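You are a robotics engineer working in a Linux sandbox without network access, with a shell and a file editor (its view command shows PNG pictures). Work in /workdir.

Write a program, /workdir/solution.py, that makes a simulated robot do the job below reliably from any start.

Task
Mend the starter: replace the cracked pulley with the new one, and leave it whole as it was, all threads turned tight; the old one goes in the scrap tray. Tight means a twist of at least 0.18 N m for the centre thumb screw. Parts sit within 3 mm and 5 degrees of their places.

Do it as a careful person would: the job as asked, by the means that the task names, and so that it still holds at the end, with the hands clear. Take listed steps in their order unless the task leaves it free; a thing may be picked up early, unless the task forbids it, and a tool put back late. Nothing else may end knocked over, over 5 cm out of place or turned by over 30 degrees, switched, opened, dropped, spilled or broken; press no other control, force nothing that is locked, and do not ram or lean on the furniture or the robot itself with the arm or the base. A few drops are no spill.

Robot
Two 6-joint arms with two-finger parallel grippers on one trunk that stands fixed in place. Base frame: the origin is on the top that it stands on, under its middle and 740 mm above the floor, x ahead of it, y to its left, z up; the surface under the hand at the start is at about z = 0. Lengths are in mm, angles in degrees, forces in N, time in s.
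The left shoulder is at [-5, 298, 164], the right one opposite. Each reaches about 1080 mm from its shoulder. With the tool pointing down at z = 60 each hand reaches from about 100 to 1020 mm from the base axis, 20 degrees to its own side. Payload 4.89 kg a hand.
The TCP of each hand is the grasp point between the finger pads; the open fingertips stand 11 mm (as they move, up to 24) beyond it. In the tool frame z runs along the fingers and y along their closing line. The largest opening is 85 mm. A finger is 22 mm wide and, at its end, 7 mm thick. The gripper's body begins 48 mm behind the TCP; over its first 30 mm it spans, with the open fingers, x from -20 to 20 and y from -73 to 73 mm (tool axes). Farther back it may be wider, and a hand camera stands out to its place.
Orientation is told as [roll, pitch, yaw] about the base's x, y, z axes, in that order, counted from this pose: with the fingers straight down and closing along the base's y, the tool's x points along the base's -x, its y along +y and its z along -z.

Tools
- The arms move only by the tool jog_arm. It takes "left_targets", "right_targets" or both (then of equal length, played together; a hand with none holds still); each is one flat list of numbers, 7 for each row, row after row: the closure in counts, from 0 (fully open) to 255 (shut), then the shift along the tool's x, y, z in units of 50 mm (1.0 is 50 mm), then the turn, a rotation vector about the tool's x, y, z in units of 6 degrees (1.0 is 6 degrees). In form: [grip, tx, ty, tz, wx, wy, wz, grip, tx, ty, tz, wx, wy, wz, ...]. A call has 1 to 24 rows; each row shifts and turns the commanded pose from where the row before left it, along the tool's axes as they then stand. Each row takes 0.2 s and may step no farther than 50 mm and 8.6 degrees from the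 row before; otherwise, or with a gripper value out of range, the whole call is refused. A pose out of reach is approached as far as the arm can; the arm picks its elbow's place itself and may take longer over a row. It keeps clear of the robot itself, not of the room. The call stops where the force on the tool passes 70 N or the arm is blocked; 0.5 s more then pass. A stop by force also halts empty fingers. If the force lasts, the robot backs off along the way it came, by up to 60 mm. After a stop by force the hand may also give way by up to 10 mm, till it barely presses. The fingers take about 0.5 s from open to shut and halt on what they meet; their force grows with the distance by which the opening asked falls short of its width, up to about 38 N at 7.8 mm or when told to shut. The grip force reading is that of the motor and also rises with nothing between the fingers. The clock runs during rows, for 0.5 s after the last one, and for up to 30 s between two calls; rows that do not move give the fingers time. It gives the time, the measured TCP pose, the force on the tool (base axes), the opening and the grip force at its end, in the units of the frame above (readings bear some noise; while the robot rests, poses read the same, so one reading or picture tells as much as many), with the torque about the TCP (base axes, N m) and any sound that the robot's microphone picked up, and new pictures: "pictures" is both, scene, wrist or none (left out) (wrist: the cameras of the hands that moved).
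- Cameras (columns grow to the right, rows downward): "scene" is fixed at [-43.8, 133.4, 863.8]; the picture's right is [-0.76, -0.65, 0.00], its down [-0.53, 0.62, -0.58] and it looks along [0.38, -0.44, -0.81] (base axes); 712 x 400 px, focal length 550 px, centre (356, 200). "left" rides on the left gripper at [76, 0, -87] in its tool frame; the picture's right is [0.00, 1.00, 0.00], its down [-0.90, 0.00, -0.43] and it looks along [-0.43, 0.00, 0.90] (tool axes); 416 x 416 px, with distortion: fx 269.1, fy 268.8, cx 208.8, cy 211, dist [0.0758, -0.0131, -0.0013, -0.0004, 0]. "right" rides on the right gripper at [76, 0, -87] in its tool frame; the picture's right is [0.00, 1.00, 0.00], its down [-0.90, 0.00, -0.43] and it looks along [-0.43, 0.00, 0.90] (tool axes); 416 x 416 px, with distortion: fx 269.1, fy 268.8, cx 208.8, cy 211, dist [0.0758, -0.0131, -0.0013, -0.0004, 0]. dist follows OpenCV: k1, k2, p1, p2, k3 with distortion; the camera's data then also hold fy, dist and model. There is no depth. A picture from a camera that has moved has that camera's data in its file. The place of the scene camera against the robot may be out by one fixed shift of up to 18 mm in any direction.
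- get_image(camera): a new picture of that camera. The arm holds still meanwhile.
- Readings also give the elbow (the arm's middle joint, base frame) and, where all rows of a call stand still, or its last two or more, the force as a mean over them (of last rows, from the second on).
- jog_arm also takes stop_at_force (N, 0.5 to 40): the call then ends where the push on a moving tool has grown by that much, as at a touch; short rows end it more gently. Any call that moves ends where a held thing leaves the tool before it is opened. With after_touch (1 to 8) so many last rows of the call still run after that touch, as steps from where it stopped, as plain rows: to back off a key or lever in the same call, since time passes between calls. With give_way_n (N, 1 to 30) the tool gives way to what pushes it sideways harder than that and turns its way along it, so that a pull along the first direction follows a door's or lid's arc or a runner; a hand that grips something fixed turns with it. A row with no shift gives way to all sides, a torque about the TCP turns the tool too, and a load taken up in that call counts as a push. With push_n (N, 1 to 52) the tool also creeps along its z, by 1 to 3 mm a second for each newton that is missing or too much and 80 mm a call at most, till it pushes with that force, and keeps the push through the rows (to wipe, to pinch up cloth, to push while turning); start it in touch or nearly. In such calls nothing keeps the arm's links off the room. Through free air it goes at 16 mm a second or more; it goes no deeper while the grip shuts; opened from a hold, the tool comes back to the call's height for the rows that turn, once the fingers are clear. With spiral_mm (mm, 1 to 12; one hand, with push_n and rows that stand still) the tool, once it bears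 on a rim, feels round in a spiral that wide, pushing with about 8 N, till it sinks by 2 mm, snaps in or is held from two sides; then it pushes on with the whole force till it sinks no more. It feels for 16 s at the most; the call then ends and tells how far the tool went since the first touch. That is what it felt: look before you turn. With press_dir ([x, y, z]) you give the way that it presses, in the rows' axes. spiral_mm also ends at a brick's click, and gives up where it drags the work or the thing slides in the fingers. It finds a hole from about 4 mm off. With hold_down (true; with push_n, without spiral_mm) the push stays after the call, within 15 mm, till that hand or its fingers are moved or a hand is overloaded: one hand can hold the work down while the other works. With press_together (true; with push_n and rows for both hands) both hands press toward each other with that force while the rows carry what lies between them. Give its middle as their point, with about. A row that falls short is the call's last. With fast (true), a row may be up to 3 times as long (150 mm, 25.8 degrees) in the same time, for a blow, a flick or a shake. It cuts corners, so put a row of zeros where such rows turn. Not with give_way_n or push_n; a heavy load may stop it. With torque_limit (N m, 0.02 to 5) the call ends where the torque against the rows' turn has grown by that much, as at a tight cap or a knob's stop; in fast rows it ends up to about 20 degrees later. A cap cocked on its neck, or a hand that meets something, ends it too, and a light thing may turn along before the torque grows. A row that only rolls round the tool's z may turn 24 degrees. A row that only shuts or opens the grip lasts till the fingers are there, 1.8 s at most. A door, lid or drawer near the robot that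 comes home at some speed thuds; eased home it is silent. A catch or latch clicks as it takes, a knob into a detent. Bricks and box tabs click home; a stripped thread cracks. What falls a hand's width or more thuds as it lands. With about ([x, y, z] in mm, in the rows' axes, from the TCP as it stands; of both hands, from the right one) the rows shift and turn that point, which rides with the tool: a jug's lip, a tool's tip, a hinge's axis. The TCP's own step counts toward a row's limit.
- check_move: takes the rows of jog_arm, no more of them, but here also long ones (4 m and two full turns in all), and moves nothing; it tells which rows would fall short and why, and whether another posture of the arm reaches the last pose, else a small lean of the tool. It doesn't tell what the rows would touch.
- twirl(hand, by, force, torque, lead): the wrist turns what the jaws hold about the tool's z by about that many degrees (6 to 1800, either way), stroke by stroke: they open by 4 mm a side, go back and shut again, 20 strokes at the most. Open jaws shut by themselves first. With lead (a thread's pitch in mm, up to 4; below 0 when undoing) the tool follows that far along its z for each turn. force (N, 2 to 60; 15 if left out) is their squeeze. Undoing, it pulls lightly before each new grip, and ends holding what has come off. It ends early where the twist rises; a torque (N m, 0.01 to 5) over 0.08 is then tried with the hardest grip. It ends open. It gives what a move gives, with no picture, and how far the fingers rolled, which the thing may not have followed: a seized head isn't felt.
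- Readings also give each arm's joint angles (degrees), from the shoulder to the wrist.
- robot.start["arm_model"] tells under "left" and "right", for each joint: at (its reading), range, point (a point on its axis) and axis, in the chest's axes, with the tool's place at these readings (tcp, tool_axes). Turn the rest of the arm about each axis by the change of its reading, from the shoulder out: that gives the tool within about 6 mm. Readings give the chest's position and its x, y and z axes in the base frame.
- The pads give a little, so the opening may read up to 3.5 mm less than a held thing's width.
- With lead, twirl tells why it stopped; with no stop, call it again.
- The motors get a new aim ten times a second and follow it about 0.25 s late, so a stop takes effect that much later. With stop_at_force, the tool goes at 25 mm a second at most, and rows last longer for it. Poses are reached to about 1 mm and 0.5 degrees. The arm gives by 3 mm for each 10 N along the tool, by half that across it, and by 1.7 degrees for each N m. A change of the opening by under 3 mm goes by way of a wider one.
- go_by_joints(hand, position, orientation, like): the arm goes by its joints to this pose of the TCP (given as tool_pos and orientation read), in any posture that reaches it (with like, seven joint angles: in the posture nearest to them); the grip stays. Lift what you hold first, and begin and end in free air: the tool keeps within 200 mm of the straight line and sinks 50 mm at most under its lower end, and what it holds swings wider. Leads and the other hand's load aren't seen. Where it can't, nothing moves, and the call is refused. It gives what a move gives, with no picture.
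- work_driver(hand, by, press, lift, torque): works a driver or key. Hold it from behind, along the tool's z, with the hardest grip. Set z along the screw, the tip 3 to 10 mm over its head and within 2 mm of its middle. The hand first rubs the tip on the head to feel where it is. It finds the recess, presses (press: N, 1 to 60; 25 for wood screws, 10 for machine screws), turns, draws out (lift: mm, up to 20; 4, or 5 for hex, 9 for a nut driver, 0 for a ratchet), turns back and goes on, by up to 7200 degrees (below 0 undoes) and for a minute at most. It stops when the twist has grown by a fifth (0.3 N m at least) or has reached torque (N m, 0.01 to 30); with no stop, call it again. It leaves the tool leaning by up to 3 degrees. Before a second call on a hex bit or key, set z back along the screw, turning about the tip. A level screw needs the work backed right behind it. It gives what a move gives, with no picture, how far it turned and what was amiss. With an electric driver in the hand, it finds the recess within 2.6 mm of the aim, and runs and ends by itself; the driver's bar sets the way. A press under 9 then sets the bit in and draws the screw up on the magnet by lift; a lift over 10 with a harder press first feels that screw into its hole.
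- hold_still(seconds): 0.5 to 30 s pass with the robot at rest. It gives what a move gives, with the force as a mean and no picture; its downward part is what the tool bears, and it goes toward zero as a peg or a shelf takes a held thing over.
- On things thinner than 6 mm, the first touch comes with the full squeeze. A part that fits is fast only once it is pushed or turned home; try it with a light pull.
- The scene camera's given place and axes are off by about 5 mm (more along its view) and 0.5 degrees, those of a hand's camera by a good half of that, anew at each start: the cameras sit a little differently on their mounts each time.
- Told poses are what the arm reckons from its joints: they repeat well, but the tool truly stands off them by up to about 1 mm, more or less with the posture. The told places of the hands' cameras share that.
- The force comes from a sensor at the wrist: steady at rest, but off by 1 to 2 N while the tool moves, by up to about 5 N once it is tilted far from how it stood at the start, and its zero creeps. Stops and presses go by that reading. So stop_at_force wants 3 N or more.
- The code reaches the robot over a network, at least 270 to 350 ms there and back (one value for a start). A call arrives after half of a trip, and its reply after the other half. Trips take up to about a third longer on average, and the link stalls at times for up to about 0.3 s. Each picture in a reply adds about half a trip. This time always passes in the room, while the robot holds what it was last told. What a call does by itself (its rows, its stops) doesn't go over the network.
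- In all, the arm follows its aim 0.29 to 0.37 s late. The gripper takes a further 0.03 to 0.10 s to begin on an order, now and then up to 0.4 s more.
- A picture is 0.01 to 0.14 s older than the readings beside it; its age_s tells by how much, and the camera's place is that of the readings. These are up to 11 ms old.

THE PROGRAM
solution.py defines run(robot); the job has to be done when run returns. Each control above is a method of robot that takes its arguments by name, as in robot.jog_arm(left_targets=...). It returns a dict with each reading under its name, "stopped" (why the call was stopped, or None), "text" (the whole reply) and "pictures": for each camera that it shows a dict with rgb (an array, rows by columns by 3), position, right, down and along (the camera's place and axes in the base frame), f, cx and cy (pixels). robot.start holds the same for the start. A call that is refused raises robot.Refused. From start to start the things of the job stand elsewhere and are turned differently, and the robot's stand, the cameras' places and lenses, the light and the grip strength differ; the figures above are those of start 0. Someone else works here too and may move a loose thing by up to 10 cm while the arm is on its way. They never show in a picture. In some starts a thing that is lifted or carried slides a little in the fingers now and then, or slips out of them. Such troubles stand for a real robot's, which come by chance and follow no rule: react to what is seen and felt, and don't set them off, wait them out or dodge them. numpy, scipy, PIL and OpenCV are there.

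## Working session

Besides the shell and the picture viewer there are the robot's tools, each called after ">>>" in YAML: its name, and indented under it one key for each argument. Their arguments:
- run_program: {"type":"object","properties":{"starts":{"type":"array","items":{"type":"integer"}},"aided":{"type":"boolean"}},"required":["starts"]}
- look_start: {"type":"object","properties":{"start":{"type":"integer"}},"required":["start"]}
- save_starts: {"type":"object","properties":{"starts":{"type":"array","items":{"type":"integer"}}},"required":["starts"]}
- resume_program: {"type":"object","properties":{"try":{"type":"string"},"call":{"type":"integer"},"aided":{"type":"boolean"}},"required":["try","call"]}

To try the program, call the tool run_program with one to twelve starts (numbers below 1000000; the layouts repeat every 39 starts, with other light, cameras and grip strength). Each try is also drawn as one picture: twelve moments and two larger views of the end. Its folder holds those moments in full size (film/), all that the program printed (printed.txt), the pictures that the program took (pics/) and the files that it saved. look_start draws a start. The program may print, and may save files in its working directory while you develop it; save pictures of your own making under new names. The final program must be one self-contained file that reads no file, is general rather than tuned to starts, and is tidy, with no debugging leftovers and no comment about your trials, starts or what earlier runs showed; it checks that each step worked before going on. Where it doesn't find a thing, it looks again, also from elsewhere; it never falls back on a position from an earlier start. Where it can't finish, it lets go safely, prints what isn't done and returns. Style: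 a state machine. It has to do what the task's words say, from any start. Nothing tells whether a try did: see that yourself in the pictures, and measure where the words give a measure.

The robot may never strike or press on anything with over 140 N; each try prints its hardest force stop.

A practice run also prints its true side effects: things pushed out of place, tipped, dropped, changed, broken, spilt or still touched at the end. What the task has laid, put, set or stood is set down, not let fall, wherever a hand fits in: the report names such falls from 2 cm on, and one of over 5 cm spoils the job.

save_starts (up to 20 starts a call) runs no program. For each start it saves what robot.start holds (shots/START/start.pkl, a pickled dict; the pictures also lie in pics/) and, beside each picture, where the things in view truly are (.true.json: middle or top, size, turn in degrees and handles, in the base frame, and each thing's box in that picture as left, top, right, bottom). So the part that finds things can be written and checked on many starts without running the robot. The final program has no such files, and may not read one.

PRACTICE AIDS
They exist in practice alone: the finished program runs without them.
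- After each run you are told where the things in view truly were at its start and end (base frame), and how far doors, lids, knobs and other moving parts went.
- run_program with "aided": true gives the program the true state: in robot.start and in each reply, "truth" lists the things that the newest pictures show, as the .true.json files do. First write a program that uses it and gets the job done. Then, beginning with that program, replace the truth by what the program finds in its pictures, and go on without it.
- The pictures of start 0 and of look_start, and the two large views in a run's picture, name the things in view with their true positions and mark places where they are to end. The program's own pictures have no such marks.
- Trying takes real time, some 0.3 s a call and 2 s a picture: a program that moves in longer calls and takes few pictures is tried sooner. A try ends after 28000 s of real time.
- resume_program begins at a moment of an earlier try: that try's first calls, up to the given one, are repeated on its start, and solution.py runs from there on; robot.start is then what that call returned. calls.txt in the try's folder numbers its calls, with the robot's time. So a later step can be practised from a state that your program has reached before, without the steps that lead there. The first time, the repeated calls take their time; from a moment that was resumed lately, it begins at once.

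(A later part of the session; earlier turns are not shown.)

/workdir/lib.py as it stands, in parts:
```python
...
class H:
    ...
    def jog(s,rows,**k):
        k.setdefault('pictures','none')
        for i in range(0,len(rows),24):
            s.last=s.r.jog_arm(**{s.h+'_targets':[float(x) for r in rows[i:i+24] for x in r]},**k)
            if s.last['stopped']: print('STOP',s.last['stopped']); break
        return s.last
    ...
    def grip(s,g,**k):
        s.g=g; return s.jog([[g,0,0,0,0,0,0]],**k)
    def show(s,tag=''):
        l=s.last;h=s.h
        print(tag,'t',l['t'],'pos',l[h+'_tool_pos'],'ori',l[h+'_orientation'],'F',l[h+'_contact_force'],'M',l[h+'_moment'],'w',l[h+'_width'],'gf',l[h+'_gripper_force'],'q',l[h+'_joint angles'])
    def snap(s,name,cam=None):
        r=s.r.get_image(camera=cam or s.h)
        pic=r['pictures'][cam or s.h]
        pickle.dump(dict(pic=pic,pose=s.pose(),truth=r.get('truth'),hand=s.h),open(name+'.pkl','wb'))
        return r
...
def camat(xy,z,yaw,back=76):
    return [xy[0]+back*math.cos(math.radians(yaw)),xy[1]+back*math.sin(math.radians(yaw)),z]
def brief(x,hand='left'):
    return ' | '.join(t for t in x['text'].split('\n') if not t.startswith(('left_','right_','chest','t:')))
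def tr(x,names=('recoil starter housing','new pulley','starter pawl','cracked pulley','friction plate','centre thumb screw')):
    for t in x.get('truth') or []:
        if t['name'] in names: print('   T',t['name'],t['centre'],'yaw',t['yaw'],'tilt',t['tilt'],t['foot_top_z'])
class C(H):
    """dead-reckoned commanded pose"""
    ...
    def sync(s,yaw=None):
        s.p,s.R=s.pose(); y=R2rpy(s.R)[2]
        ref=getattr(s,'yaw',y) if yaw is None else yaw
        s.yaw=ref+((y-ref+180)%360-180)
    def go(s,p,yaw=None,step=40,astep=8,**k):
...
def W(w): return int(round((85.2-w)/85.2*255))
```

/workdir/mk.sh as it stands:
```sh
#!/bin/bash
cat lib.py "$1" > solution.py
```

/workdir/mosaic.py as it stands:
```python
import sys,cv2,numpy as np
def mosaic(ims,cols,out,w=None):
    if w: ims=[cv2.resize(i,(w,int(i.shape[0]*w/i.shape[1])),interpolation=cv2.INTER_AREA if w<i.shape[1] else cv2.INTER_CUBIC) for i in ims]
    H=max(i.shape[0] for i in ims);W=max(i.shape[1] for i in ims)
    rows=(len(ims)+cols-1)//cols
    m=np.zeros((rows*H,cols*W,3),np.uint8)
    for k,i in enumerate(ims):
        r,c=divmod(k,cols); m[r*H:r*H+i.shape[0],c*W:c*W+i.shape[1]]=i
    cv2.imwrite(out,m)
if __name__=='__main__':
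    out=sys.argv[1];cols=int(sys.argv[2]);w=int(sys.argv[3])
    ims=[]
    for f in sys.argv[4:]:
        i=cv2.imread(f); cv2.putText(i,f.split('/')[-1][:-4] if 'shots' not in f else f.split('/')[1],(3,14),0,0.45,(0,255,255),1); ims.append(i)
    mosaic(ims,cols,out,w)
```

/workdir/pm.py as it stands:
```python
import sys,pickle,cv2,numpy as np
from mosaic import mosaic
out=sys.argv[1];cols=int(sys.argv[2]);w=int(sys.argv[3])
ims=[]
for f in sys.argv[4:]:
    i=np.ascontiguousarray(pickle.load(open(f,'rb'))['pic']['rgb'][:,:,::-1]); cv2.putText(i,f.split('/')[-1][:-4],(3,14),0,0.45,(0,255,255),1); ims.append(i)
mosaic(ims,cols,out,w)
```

View /workdir/v/m.png

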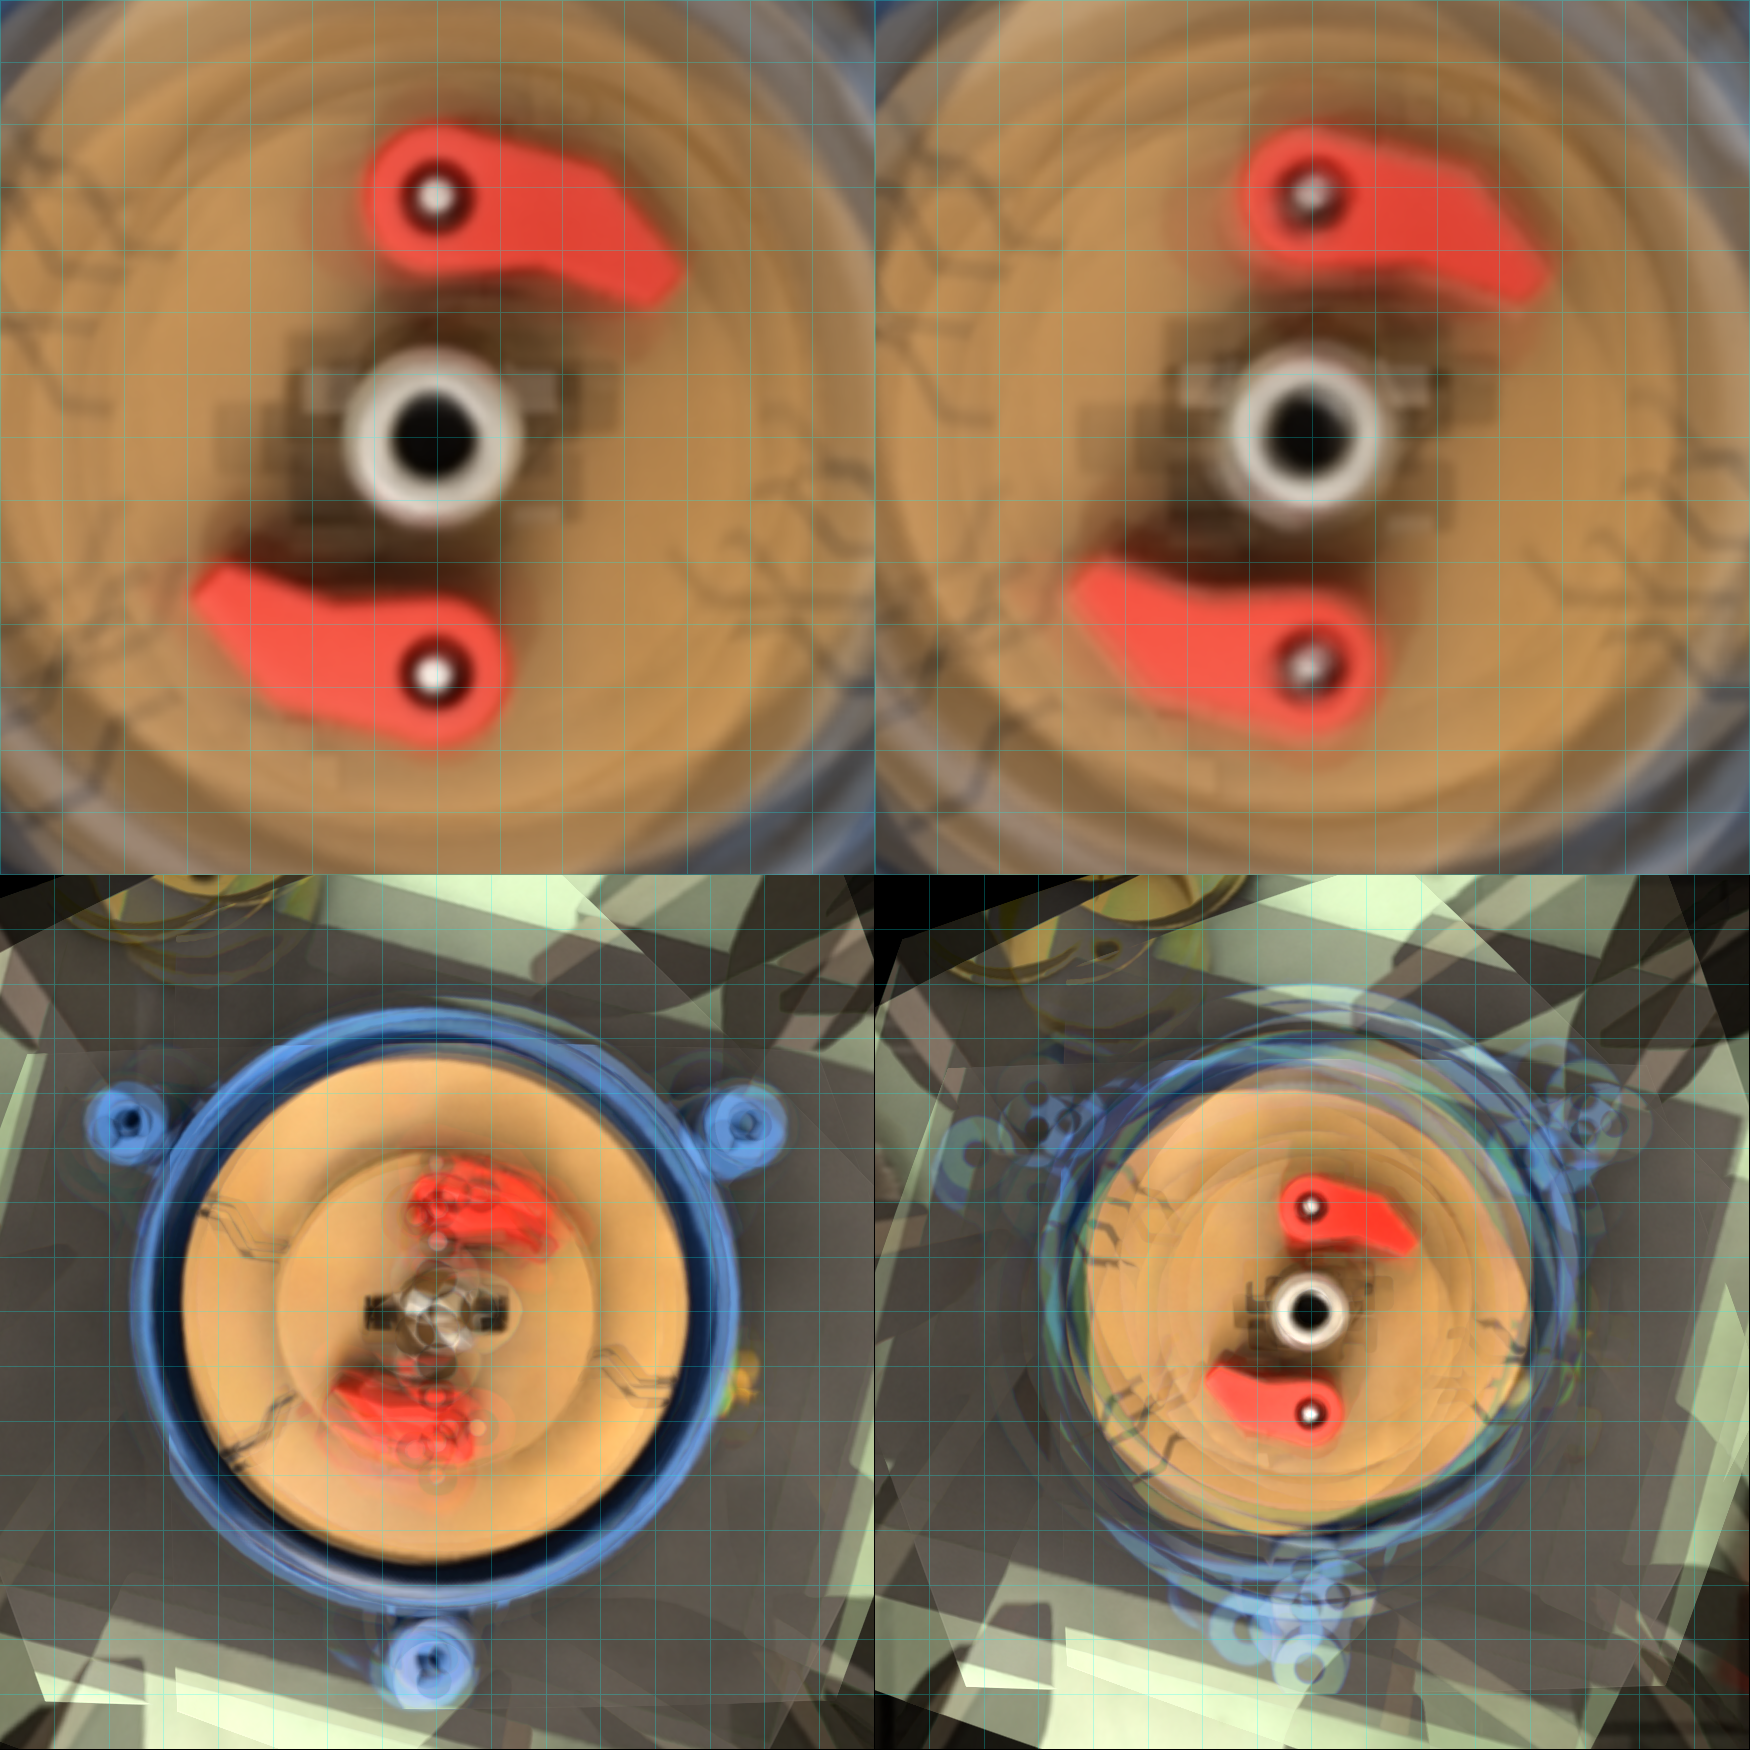

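```bash
cd /workdir; tail -1 runs/011_start11/calls.txt; cat > e8.py <<'E'
def u(a): return np.array([math.cos(math.radians(a)),math.sin(math.radians(a))])
def run(robot):
    l=C(robot,'left'); l.g=0; l.show()
    c=np.array([310.4,-317.5]); hy=-75
    l.z(80); l.go([*c,80],hy-90); l.grip(W(70)); l.z(47,step=5,stop_at_force=4); l.show()
    l.grip(W(50)); l.show(); 
    for z in (50,55,65,90):
        l.z(z,step=2,stop_at_force=10); l.show('lift')
    tr(l.snap('a0'))
    l.go([180,-250,90],-180); l.z(45); l.z(30,step=1.2,stop_at_force=4); l.show()
    l.grip(W(72)); l.z(80); l.grip(0); x=l.snap('a1'); tr(x)
    k=0
    for yaw,back in ((-180,55),(-180,10),(-90,10),(-90,55),(-135,30),(-30,30)):
        l.go(camat(c,66,yaw,back),yaw); l.snap(f'h{k}'); k+=1
    n=np.array([266.7,-160.4])
    l.z(80); l.go([*n,80],5); l.grip(W(70)); l.z(35,step=5,stop_at_force=4); l.grip(W(50)); l.show()
    l.z(90); tr(l.snap('n0'),['new pulley'])
    l.go([*c,90],hy-90); l.show(); tr(l.snap('n1'),['new pulley'])
    l.z(40,step=1.5,stop_at_force=6); l.show(); print(brief(l.last)); tr(l.snap('n2'))
    l.grip(W(72)); l.z(70); tr(l.snap('n3'))
E
./mk.sh e8.py
```

```text
87 301.6 s get_image
```

>>> resume_program:
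  try: "runs/011_start11"
  call: 87
  aided: true

```text
start 11: the program ran to its end; ended at 380 s after 44 calls; force stops 0; side effects: none; picture: runs/012_start11/film.png
truly, at the start (base frame, mm): recoil starter housing middle [305.0, -320.0, 24.0], turned -90.0 degrees; new pulley middle [267.0, -160.0, 16.0], turned 95.0 degrees; starter pawl middle [333.0, -327.0, 39.0], turned -90.0 degrees; starter pawl middle [297.0, -313.0, 39.0], turned 90.0 degrees; friction plate middle [315.0, -320.0, 47.0], turned -90.0 degrees; centre thumb screw middle [315.0, -320.0, 50.0], turned -90.0 degrees; cracked pulley middle [315.0, -320.0, 28.0], turned -90.0 degrees; scrap top [310.0, -540.0, 4.0], turned -90.0 degrees; leaflet middle [590.0, -343.0, 133.0], turned -95.0 degrees; scrap tray middle [310.0, -540.0, 14.0], turned -90.0 degrees; case thumb nut middle [429.0, 75.0, 8.0], turned -90.0 degrees; screw stand middle [395.0, -130.0, 10.0], turned -90.0 degrees; gear case cover middle [412.0, 227.0, 22.0], turned -90.0 degrees
truly, at the end (base frame, mm): recoil starter housing middle [301.0, -320.0, 24.0], turned -75.0 degrees; new pulley middle [311.0, -318.0, 28.0], turned -75.0 degrees; starter pawl middle [197.0, -257.0, 29.0], turned -91.0 degrees; starter pawl middle [163.0, -243.0, 28.0], turned 90.0 degrees; friction plate middle [400.0, -241.0, 7.0], turned -75.0 degrees; cracked pulley middle [180.0, -250.0, 17.0], turned -90.0 degrees; scrap top [310.0, -540.0, 4.0], turned -90.0 degrees; scrap tray middle [310.0, -540.0, 14.0], turned -90.0 degrees; leaflet middle [590.0, -343.0, 133.0], turned -95.0 degrees
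3.0, -243.0, 28.0] yaw 90.0 tilt 2 [23.0, 33.0]
   T friction plate [400.0, -241.0, 7.0] yaw -75.0 tilt 0 [0.0, 14.0]
   T centre thumb screw [394.0, -129.0, 24.0] yaw -89.0 tilt 0 [8.0, 39.0]
   T cracked pulley [180.0, -250.0, 17.0] yaw -90.0 tilt 2 [0.0, 35.0]
 t 360.1 pos [267.2, -160.7, 35.3] ori [0.1, -0.2, 4.9] F [0.0, 0.4, 0.7] M [-0.07, -0.01, 0.0] w 56.8 gf 19.1 q [57.9, 29.1, 0.0, 102.0, 131.1, 90.2, 62.8]
   T new pulley [266.0, -160.0, 71.0] yaw 95.0 tilt 0 [55.0, 86.0]
 t 367.4 pos [310.4, -317.6, 90.4] ori [-0.1, 0.1, -165.0] F [0.2, -0.1, -0.6] M [-0.02, 0.02, 0.0] w 56.8 gf 19.0 q [61.4, 44.7, 0.0, 65.1, 109.8, 90.1, -103.6]
   T new pulley [311.0, -317.0, 71.0] yaw -75.0 tilt 0 [55.0, 87.0]
STOP stopped in row 8 (left hand): the force on the tool changed by as much as was asked; the commanded pose now lies on the row's line, as far along as the tool got
left joints allow a turn about the tool's z of: [70.0, -270.0] | stopped in row 8 (left hand): the force on the tool changed by as much as was asked; the commanded pose now lies on the row's line, as far along as the tool got
 t 376.3 pos [310.6, -318.2, 47.3] ori [0.2, 0.1, -164.9] F [-0.2, -0.3, 0.1] M [0.0, -0.07, 0.0] w 56.8 gf 19.4 q [61.4, 47.1, 0.0, 67.7, 115.0, 90.1, -103.5]
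left joints allow a turn about the tool's z of: [70.0, -270.0] | stopped in row 8 (left hand): the force on the tool changed by as much as was asked; the commanded pose now lies on the row's line, as far along as the tool got
   T recoil starter housing [301.0, -320.0, 24.0] yaw -75.0 tilt 0 [3.0, 45.0]
   T new pulley [311.0, -318.0, 28.0] yaw -75.0 tilt 0 [12.0, 44.0]
   T starter pawl [197.0, -257.0, 29.0] yaw -91.0 tilt 2 [24.0, 35.0]
   T starter pawl [163.0, -243.0, 28.0] yaw 90.0 tilt 2 [23.0, 33.0]
   T friction plate [400.0, -241.0, 7.0] yaw -75.0 tilt 0 [0.0, 14.0]
   T centre thumb screw [394.0, -129.0, 24.0] yaw -89.0 tilt 0 [8.0, 39.0]
   T cracked pulley [180.0, -250.0, 17.0] yaw -90.0 tilt 2 [0.0, 35.0]
   T recoil starter housing [301.0, -320.0, 24.0] yaw -75.0 tilt 0 [3.0, 45.0]
   T new pulley [311.0, -318.0, 28.0] yaw -75.0 tilt 0 [12.0, 44.0]
   T starter pawl [197.0, -257.0, 29.0] yaw -91.0 tilt 2 [24.0, 35.0]
   T starter pawl [163.0, -243.0, 28.0] yaw 90.0 tilt 2 [23.0, 33.0]
   T friction plate [400.0, -241.0, 7.0] yaw -75.0 tilt 0 [0.0, 14.0]
   T centre thumb screw [394.0, -129.0, 24.0] yaw -89.0 tilt 0 [8.0, 39.0]
   T cracked pulley [180.0, -250.0, 17.0] yaw -90.0 tilt 2 [0.0, 35.0]
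```

```bash
cd /workdir; D=runs/012_start11; grep -v "^   T\|joints allow" $D/printed.txt | head -12 | cut -c1-140; tail -1 $D/calls.txt; python3 pm.py v/m.png 3 560 $D/a{0,1}.pkl $D/h{0,2}.pkl $D/n{1,3}.pkl
```

```text
 t 301.6 pos [340.1, -308.8, 66.0] ori [0.2, 0.1, 15.2] F [-0.2, 0.0, 0.2] M [-0.02, -0.03, 0.01] w 85.2 gf 0.1 q [59.1, 46.4, 0.0, 66.0, 11
 t 312.4 pos [310.2, -318.2, 46.8] ori [-0.1, 0.0, -165.0] F [0.3, 0.0, 0.8] M [-0.01, 0.03, 0.03] w 70.5 gf 0.1 q [61.4, 47.2, 0.0, 67.5, 1
 t 314.4 pos [310.2, -318.2, 46.9] ori [-0.1, 0.0, -165.0] F [0.2, -0.1, 0.8] M [0.06, 0.03, 0.0] w 56.8 gf 19.6 q [61.4, 47.2, 0.0, 67.4, 1
lift t 315.7 pos [310.2, -318.0, 49.8] ori [-0.1, 0.0, -165.0] F [-0.2, -0.1, -0.6] M [0.0, -0.04, 0.01] w 56.8 gf 19.4 q [61.4, 47.1, 0.0, 
lift t 317.2 pos [310.0, -317.8, 55.3] ori [-0.1, 0.0, -165.0] F [0.0, -0.3, -0.7] M [0.04, -0.02, 0.01] w 56.8 gf 19.7 q [61.4, 46.7, 0.0, 
lift t 319.2 pos [309.9, -317.8, 64.8] ori [-0.1, 0.0, -165.0] F [0.6, -0.2, -0.5] M [0.01, 0.07, 0.01] w 56.8 gf 19.1 q [61.4, 46.1, 0.0, 6
lift t 322.7 pos [309.8, -318.3, 89.5] ori [-0.1, 0.0, -165.0] F [0.3, 0.2, -0.7] M [-0.04, 0.04, -0.01] w 56.8 gf 18.7 q [61.4, 44.8, 0.0, 
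STOP stopped in row 9 (left hand): the force on the tool changed by as much as was asked; the commanded pose now lies on the row's line, as 
 t 329.2 pos [179.5, -250.4, 36.5] ori [0.0, 0.0, -179.9] F [0.4, 0.1, 0.9] M [-0.02, 0.03, 0.02] w 56.8 gf 19.1 q [68.5, 36.0, 0.0, 89.8, 1
 t 360.1 pos [267.2, -160.7, 35.3] ori [0.1, -0.2, 4.9] F [0.0, 0.4, 0.7] M [-0.07, -0.01, 0.0] w 56.8 gf 19.1 q [57.9, 29.1, 0.0, 102.0, 13
 t 367.4 pos [310.4, -317.6, 90.4] ori [-0.1, 0.1, -165.0] F [0.2, -0.1, -0.6] M [-0.02, 0.02, 0.0] w 56.8 gf 19.0 q [61.4, 44.7, 0.0, 65.1,
STOP stopped in row 8 (left hand): the force on the tool changed by as much as was asked; the commanded pose now lies on the row's line, as 
131 379.7 s get_image
```

View /workdir/v/m.png

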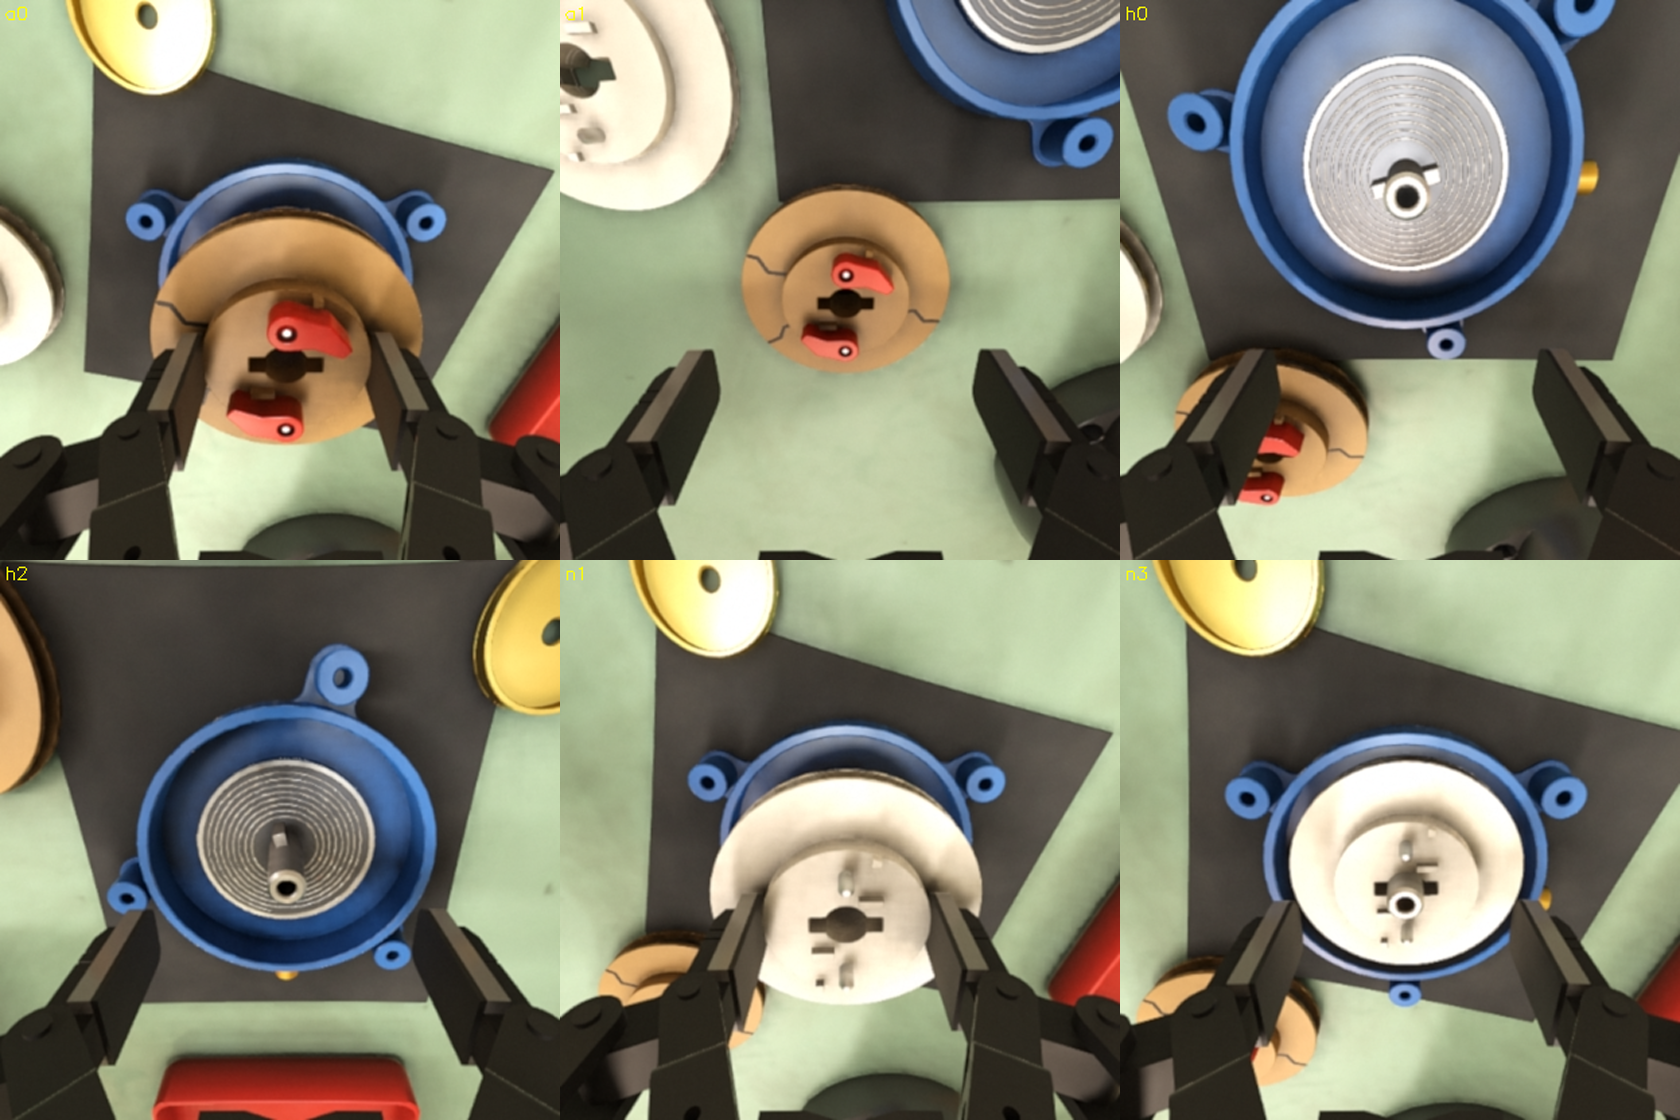

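```bash
cd /workdir; cat > e9.py <<'E'
def u(a): return np.array([math.cos(math.radians(a)),math.sin(math.radians(a))])
def run(robot):
    l=C(robot,'left',-165); l.g=W(38); l.show()
    c=np.array([310.5,-317.6]); hy=-75
    o=np.array([179.6,-250.3]); oy=-90
    for k,s in enumerate((0,180)):
        Hh=o+19.2*u(oy+s+90); g=Hh+7.3*u(oy+s-16); ty=oy-16-90
        l.z(80); l.go([*g,80],ty); l.z(60); l.snap(f'b{k}'); l.z(50-k,step=3,stop_at_force=4); l.show()
        l.grip(W(22)); l.show('grip'); tr(l.snap(f'g{k}'),['starter pawl','cracked pulley'])
        for z in (52,56,64): l.z(z,step=1.5,stop_at_force=8); l.show('lift')
        l.z(80); tr(l.snap(f'h{k}'),['starter pawl','cracked pulley'])
        Hh=c+19.2*u(hy+s+90); g=Hh+7.3*u(hy+s-16); ty=hy-16-90+2
        l.go([*g,80],ty); l.z(73); l.show(); tr(l.snap(f'i{k}'),['starter pawl'])
        l.z(52,step=1.0,stop_at_force=5); l.show('down'); print(brief(l.last)); tr(l.snap(f'j{k}'),['starter pawl'])
        l.grip(W(38)); l.z(75); tr(l.snap(f'k{k}'),['starter pawl'])
    l.z(90); l.grip(W(64)); l.go([400.1,-240.7,90],-75); l.z(26.5,step=5,stop_at_force=4); l.grip(W(44)); l.show()
    l.z(90); l.go([*c,90],-165); tr(l.snap('p0'),['friction plate']); l.z(76); l.z(58,step=1.0,stop_at_force=5); l.show('down'); print(brief(l.last)); tr(l.snap('p1'),['friction plate'])
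    l.grip(W(64)); l.z(110); l.grip(W(40)); l.go([394.4,-129.7,110],-90); l.z(56.5,step=5,stop_at_force=4); l.grip(W(19)); l.show()
    l.z(110); l.go([*c,110],-120); tr(l.snap('s0'),['centre thumb screw','friction plate']); l.z(98);l.z(80,step=1.0,stop_at_force=4); l.show('down'); print(brief(l.last)); tr(l.snap('s1'),['centre thumb screw','friction plate'])
E
./mk.sh e9.py
```

```text
(no output)
```

>>> resume_program:
  try: "runs/012_start11"
  call: 131
  aided: true

```text
start 11: the program ran to its end; ended at 475 s after 63 calls; force stops 0; side effects: rs screw is still touched; picture: runs/013_start11/film.png
truly, at the start (base frame, mm): recoil starter housing middle [305.0, -320.0, 24.0], turned -90.0 degrees; new pulley middle [267.0, -160.0, 16.0], turned 95.0 degrees; starter pawl middle [333.0, -327.0, 39.0], turned -90.0 degrees; starter pawl middle [297.0, -313.0, 39.0], turned 90.0 degrees; friction plate middle [315.0, -320.0, 47.0], turned -90.0 degrees; centre thumb screw middle [315.0, -320.0, 50.0], turned -90.0 degrees; cracked pulley middle [315.0, -320.0, 28.0], turned -90.0 degrees; scrap top [310.0, -540.0, 4.0], turned -90.0 degrees; leaflet middle [590.0, -343.0, 133.0], turned -95.0 degrees; scrap tray middle [310.0, -540.0, 14.0], turned -90.0 degrees; case thumb nut middle [429.0, 75.0, 8.0], turned -90.0 degrees; screw stand middle [395.0, -130.0, 10.0], turned -90.0 degrees; gear case cover middle [412.0, 227.0, 22.0], turned -90.0 degrees
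truly, at the end (base frame, mm): recoil starter housing middle [301.0, -320.0, 24.0], turned -75.0 degrees; new pulley middle [311.0, -317.0, 28.0], turned -75.0 degrees; starter pawl middle [330.0, -319.0, 39.0], turned -75.0 degrees; friction plate middle [310.0, -317.0, 47.0], turned -165.0 degrees; centre thumb screw middle [310.0, -317.0, 61.0], turned -119.0 degrees; cracked pulley middle [180.0, -250.0, 17.0], turned -90.0 degrees; scrap top [310.0, -540.0, 4.0], turned -90.0 degrees; scrap tray middle [310.0, -540.0, 14.0], turned -90.0 degrees; leaflet middle [590.0, -343.0, 133.0], turned -95.0 degrees
w 107.0 tilt 0 [34.0, 44.0]
   T starter pawl [330.0, -319.0, 39.0] yaw -75.0 tilt 0 [34.0, 44.0]
   T starter pawl [293.0, -315.0, 39.0] yaw 107.0 tilt 0 [34.0, 44.0]
 t 444.5 pos [400.1, -240.4, 26.8] ori [0.2, 0.1, -75.1] F [1.3, 0.1, 0.2] M [-0.04, 0.1, 0.0] w 50.0 gf 16.2 q [52.4, 43.9, 0.0, 77.1, 120.9, 90.2, -22.7]
   T friction plate [308.0, -317.0, 70.0] yaw -165.0 tilt 0 [63.0, 78.0]
STOP stopped in row 13 (left hand): the force on the tool changed by as much as was asked; the commanded pose now lies on the row's line, as far along as the tool got
left joints allow a turn about the tool's z of: [70.0, -270.0] | stopped in row 13 (left hand): the force on the tool changed by as much as was asked; the commanded pose now lies on the row's line, as far along as the tool got
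down t 454.5 pos [310.8, -317.3, 66.9] ori [0.0, -0.2, -164.9] F [0.1, 0.3, 0.9] M [-0.03, 0.01, 0.01] w 50.0 gf 15.7 q [61.3, 45.9, 0.0, 66.7, 112.6, 89.8, -103.6]
left joints allow a turn about the tool's z of: [70.0, -270.0] | stopped in row 13 (left hand): the force on the tool changed by as much as was asked; the commanded pose now lies on the row's line, as far along as the tool got
   T friction plate [310.0, -317.0, 47.0] yaw -165.0 tilt 0 [40.0, 54.0]
 t 466.7 pos [394.7, -130.3, 56.8] ori [0.1, 0.1, -90.4] F [-0.1, -0.3, 0.5] M [0.02, -0.03, 0.01] w 26.0 gf 19.0 q [46.8, 30.3, 0.0, 96.1, 126.4, 90.2, -43.7]
   T friction plate [310.0, -317.0, 47.0] yaw -165.0 tilt 0 [40.0, 54.0]
   T centre thumb screw [310.0, -316.0, 76.0] yaw -119.0 tilt 0 [61.0, 92.0]
STOP stopped in row 6 (left hand): the force on the tool changed by as much as was asked; the commanded pose now lies on the row's line, as far along as the tool got
left joints allow a turn about the tool's z of: [110.0, -230.0] | stopped in row 6 (left hand): the force on the tool changed by as much as was asked; the commanded pose now lies on the row's line, as far along as the tool got
down t 474.0 pos [309.9, -317.8, 94.6] ori [0.2, 0.5, -120.2] F [0.1, -0.3, 0.0] M [0.02, -0.01, 0.01] w 26.0 gf 19.4 q [61.5, 44.6, 0.0, 64.8, 109.3, 90.5, -58.6]
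left joints allow a turn about the tool's z of: [110.0, -230.0] | stopped in row 6 (left hand): the force on the tool changed by as much as was asked; the commanded pose now lies on the row's line, as far along as the tool got
   T friction plate [310.0, -317.0, 47.0] yaw -165.0 tilt 0 [40.0, 54.0]
   T centre thumb screw [310.0, -317.0, 61.0] yaw -119.0 tilt 0 [46.0, 77.0]
```

```bash
cd /workdir; D=runs/013_start11; grep -v "joints allow\|^STOP" $D/printed.txt | head -48 | cut -c1-120; tail -1 $D/calls.txt; python3 pm.py v/m.png 3 560 $D/{h0,i0,k1,p0,p1,s1}.pkl
```

```text
 t 379.7 pos [310.7, -318.1, 70.0] ori [-0.3, -0.1, -165.4] F [0.1, 0.3, -0.3] M [-0.08, 0.0, -0.02] w 72.5 gf 0.1 q [61
 t 387.1 pos [196.2, -257.7, 49.5] ori [0.2, 0.1, 164.2] F [-0.2, -0.2, 0.3] M [0.01, -0.02, 0.01] w 38.5 gf 0.1 q [67.4
grip t 388.5 pos [196.2, -257.8, 49.7] ori [0.2, 0.1, 164.2] F [0.2, 0.0, 0.4] M [-0.01, 0.02, 0.01] w 26.5 gf 12.5 q [6
   T starter pawl [197.0, -257.0, 29.0] yaw -91.0 tilt 3 [24.0, 35.0]
   T starter pawl [163.0, -243.0, 28.0] yaw 90.0 tilt 2 [23.0, 33.0]
   T cracked pulley [180.0, -250.0, 17.0] yaw -90.0 tilt 2 [0.0, 35.0]
lift t 390.4 pos [196.2, -257.6, 51.9] ori [0.2, 0.1, 164.2] F [0.0, 0.1, -0.2] M [-0.03, 0.0, 0.0] w 26.5 gf 12.8 q [67
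lift t 392.0 pos [196.4, -257.5, 55.3] ori [0.2, 0.1, 164.2] F [0.1, -0.2, 0.1] M [0.01, 0.01, 0.01] w 26.5 gf 13.0 q [6
lift t 394.1 pos [196.3, -257.5, 63.0] ori [0.2, 0.1, 164.2] F [0.2, -0.2, 0.3] M [0.02, 0.03, -0.01] w 26.5 gf 11.8 q [
   T starter pawl [197.0, -257.0, 59.0] yaw -91.0 tilt 3 [53.0, 64.0]
   T starter pawl [163.0, -243.0, 28.0] yaw 90.0 tilt 2 [23.0, 33.0]
   T cracked pulley [180.0, -250.0, 17.0] yaw -90.0 tilt 2 [0.0, 35.0]
 t 398.8 pos [328.9, -319.6, 72.6] ori [0.3, 0.2, -178.9] F [0.4, 0.0, 0.4] M [-0.01, 0.05, 0.03] w 26.5 gf 12.5 q [60.2
   T starter pawl [330.0, -319.0, 52.0] yaw -74.0 tilt 3 [47.0, 58.0]
   T starter pawl [163.0, -243.0, 28.0] yaw 90.0 tilt 2 [23.0, 33.0]
down t 403.2 pos [329.1, -320.2, 59.7] ori [0.3, 0.2, -178.9] F [0.3, -0.4, 0.9] M [0.02, 0.02, 0.01] w 26.5 gf 12.0 q [
   T starter pawl [330.0, -320.0, 39.0] yaw -74.0 tilt 2 [34.0, 45.0]
   T starter pawl [163.0, -243.0, 28.0] yaw 90.0 tilt 2 [23.0, 33.0]
   T starter pawl [330.0, -320.0, 39.0] yaw -74.0 tilt 0 [34.0, 44.0]
   T starter pawl [163.0, -243.0, 28.0] yaw 90.0 tilt 2 [23.0, 33.0]
 t 413.5 pos [161.9, -243.1, 49.5] ori [0.0, -0.1, 164.3] F [0.2, -0.3, 0.8] M [0.01, 0.02, 0.0] w 38.5 gf 0.1 q [69.7, 
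grip t 414.9 pos [161.9, -243.1, 49.4] ori [0.0, -0.1, 164.3] F [0.1, -0.4, 0.7] M [0.03, 0.01, 0.0] w 26.5 gf 12.3 q [6
   T starter pawl [330.0, -320.0, 39.0] yaw -74.0 tilt 0 [34.0, 44.0]
   T starter pawl [163.0, -243.0, 28.0] yaw 90.0 tilt 2 [23.0, 33.0]
   T cracked pulley [180.0, -250.0, 17.0] yaw -90.0 tilt 2 [0.0, 35.0]
lift t 416.9 pos [161.8, -243.0, 52.8] ori [0.0, -0.1, 164.3] F [0.1, 0.1, -0.1] M [-0.03, 0.0, 0.0] w 26.5 gf 11.8 q [6
lift t 418.4 pos [162.1, -243.2, 55.9] ori [0.0, -0.1, 164.3] F [-0.3, -0.2, -0.4] M [0.02, -0.04, -0.01] w 26.5 gf 12.1
lift t 420.6 pos [162.4, -243.2, 64.1] ori [0.0, -0.1, 164.3] F [0.2, 0.0, 0.0] M [-0.02, 0.03, -0.01] w 26.5 gf 11.9 q 
   T starter pawl [330.0, -320.0, 39.0] yaw -74.0 tilt 0 [34.0, 44.0]
   T starter pawl [163.0, -243.0, 59.0] yaw 90.0 tilt 2 [54.0, 64.0]
   T cracked pulley [180.0, -250.0, 17.0] yaw -90.0 tilt 2 [0.0, 35.0]
 t 425.2 pos [292.1, -315.2, 72.5] ori [0.0, -0.1, -178.7] F [0.3, -0.5, 0.8] M [0.03, 0.05, 0.0] w 26.5 gf 12.2 q [62.5
   T starter pawl [330.0, -320.0, 39.0] yaw -74.0 tilt 0 [34.0, 44.0]
   T starter pawl [293.0, -315.0, 51.0] yaw 107.0 tilt 2 [46.0, 57.0]
down t 430.0 pos [292.1, -315.5, 60.3] ori [0.0, -0.1, -178.7] F [0.0, 0.5, 0.6] M [-0.09, 0.0, 0.0] w 26.5 gf 12.5 q [6
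   T starter pawl [330.0, -319.0, 39.0] yaw -75.0 tilt 0 [34.0, 44.0]
   T starter pawl [293.0, -315.0, 39.0] yaw 107.0 tilt 0 [34.0, 44.0]
   T starter pawl [330.0, -319.0, 39.0] yaw -75.0 tilt 0 [34.0, 44.0]
   T starter pawl [293.0, -315.0, 39.0] yaw 107.0 tilt 0 [34.0, 44.0]
 t 444.5 pos [400.1, -240.4, 26.8] ori [0.2, 0.1, -75.1] F [1.3, 0.1, 0.2] M [-0.04, 0.1, 0.0] w 50.0 gf 16.2 q [52.4, 4
   T friction plate [308.0, -317.0, 70.0] yaw -165.0 tilt 0 [63.0, 78.0]
down t 454.5 pos [310.8, -317.3, 66.9] ori [0.0, -0.2, -164.9] F [0.1, 0.3, 0.9] M [-0.03, 0.01, 0.01] w 50.0 gf 15.7 q 
   T friction plate [310.0, -317.0, 47.0] yaw -165.0 tilt 0 [40.0, 54.0]
 t 466.7 pos [394.7, -130.3, 56.8] ori [0.1, 0.1, -90.4] F [-0.1, -0.3, 0.5] M [0.02, -0.03, 0.01] w 26.0 gf 19.0 q [46.
   T friction plate [310.0, -317.0, 47.0] yaw -165.0 tilt 0 [40.0, 54.0]
   T centre thumb screw [310.0, -316.0, 76.0] yaw -119.0 tilt 0 [61.0, 92.0]
down t 474.0 pos [309.9, -317.8, 94.6] ori [0.2, 0.5, -120.2] F [0.1, -0.3, 0.0] M [0.02, -0.01, 0.01] w 26.0 gf 19.4 q 
   T friction plate [310.0, -317.0, 47.0] yaw -165.0 tilt 0 [40.0, 54.0]
194 474.4 s get_image
```

View /workdir/v/m.png

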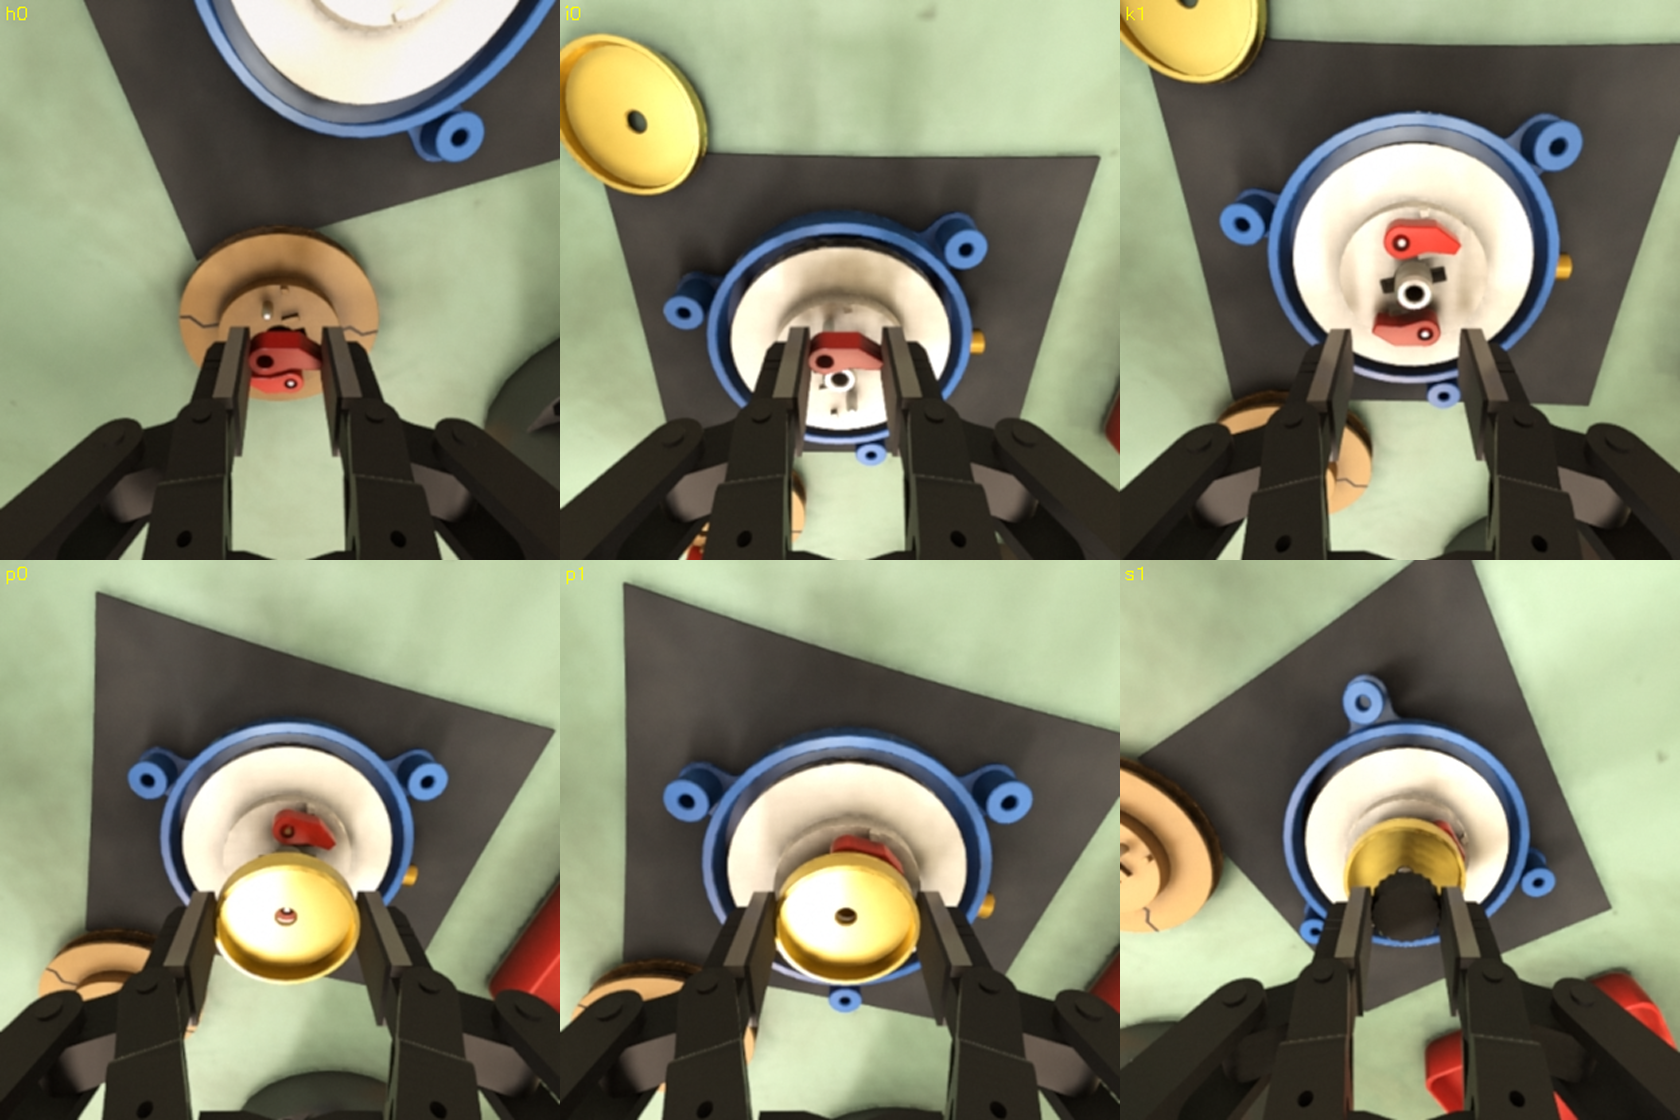

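```bash
cd /workdir; cat > e10.py <<'E'
S=['centre thumb screw','friction plate','recoil starter housing']
def run(robot):
    l=C(robot,'left',-120); l.g=W(19); l.show()
    l.jog([[l.g,0,0,0,0,0,0]]*2,push_n=5,spiral_mm=2); l.show('spiral'); print(brief(l.last)); tr(l.snap('a'),S)
    l.sync()
    for k in range(16):
        y=l.yaw
        rows=[[l.g,0,0,0.0667*1/50,0,0,4]]*7
        l.jog(rows,torque_limit=0.1); l.show(f'turn{k}')
        if l.last['stopped']: print(brief(l.last)); break
        if k in(0,1,3,8): tr(l.snap(f't{k}'),S)
        l.jog([[W(34),0,0,0,0,0,0]]*2+[[W(34),0,0,0,0,0,-4]]*7+[[l.g,0,0,0,0,0,0]]*3); l.show('back')
    tr(l.snap('b'),S)
    l.last=robot.twirl(hand='left',by=360,force=20,lead=1.0,torque=0.25); l.show(); print(brief(l.last))
    tr(l.snap('c'),S)
E
./mk.sh e10.py
```

```text
(no output)
```

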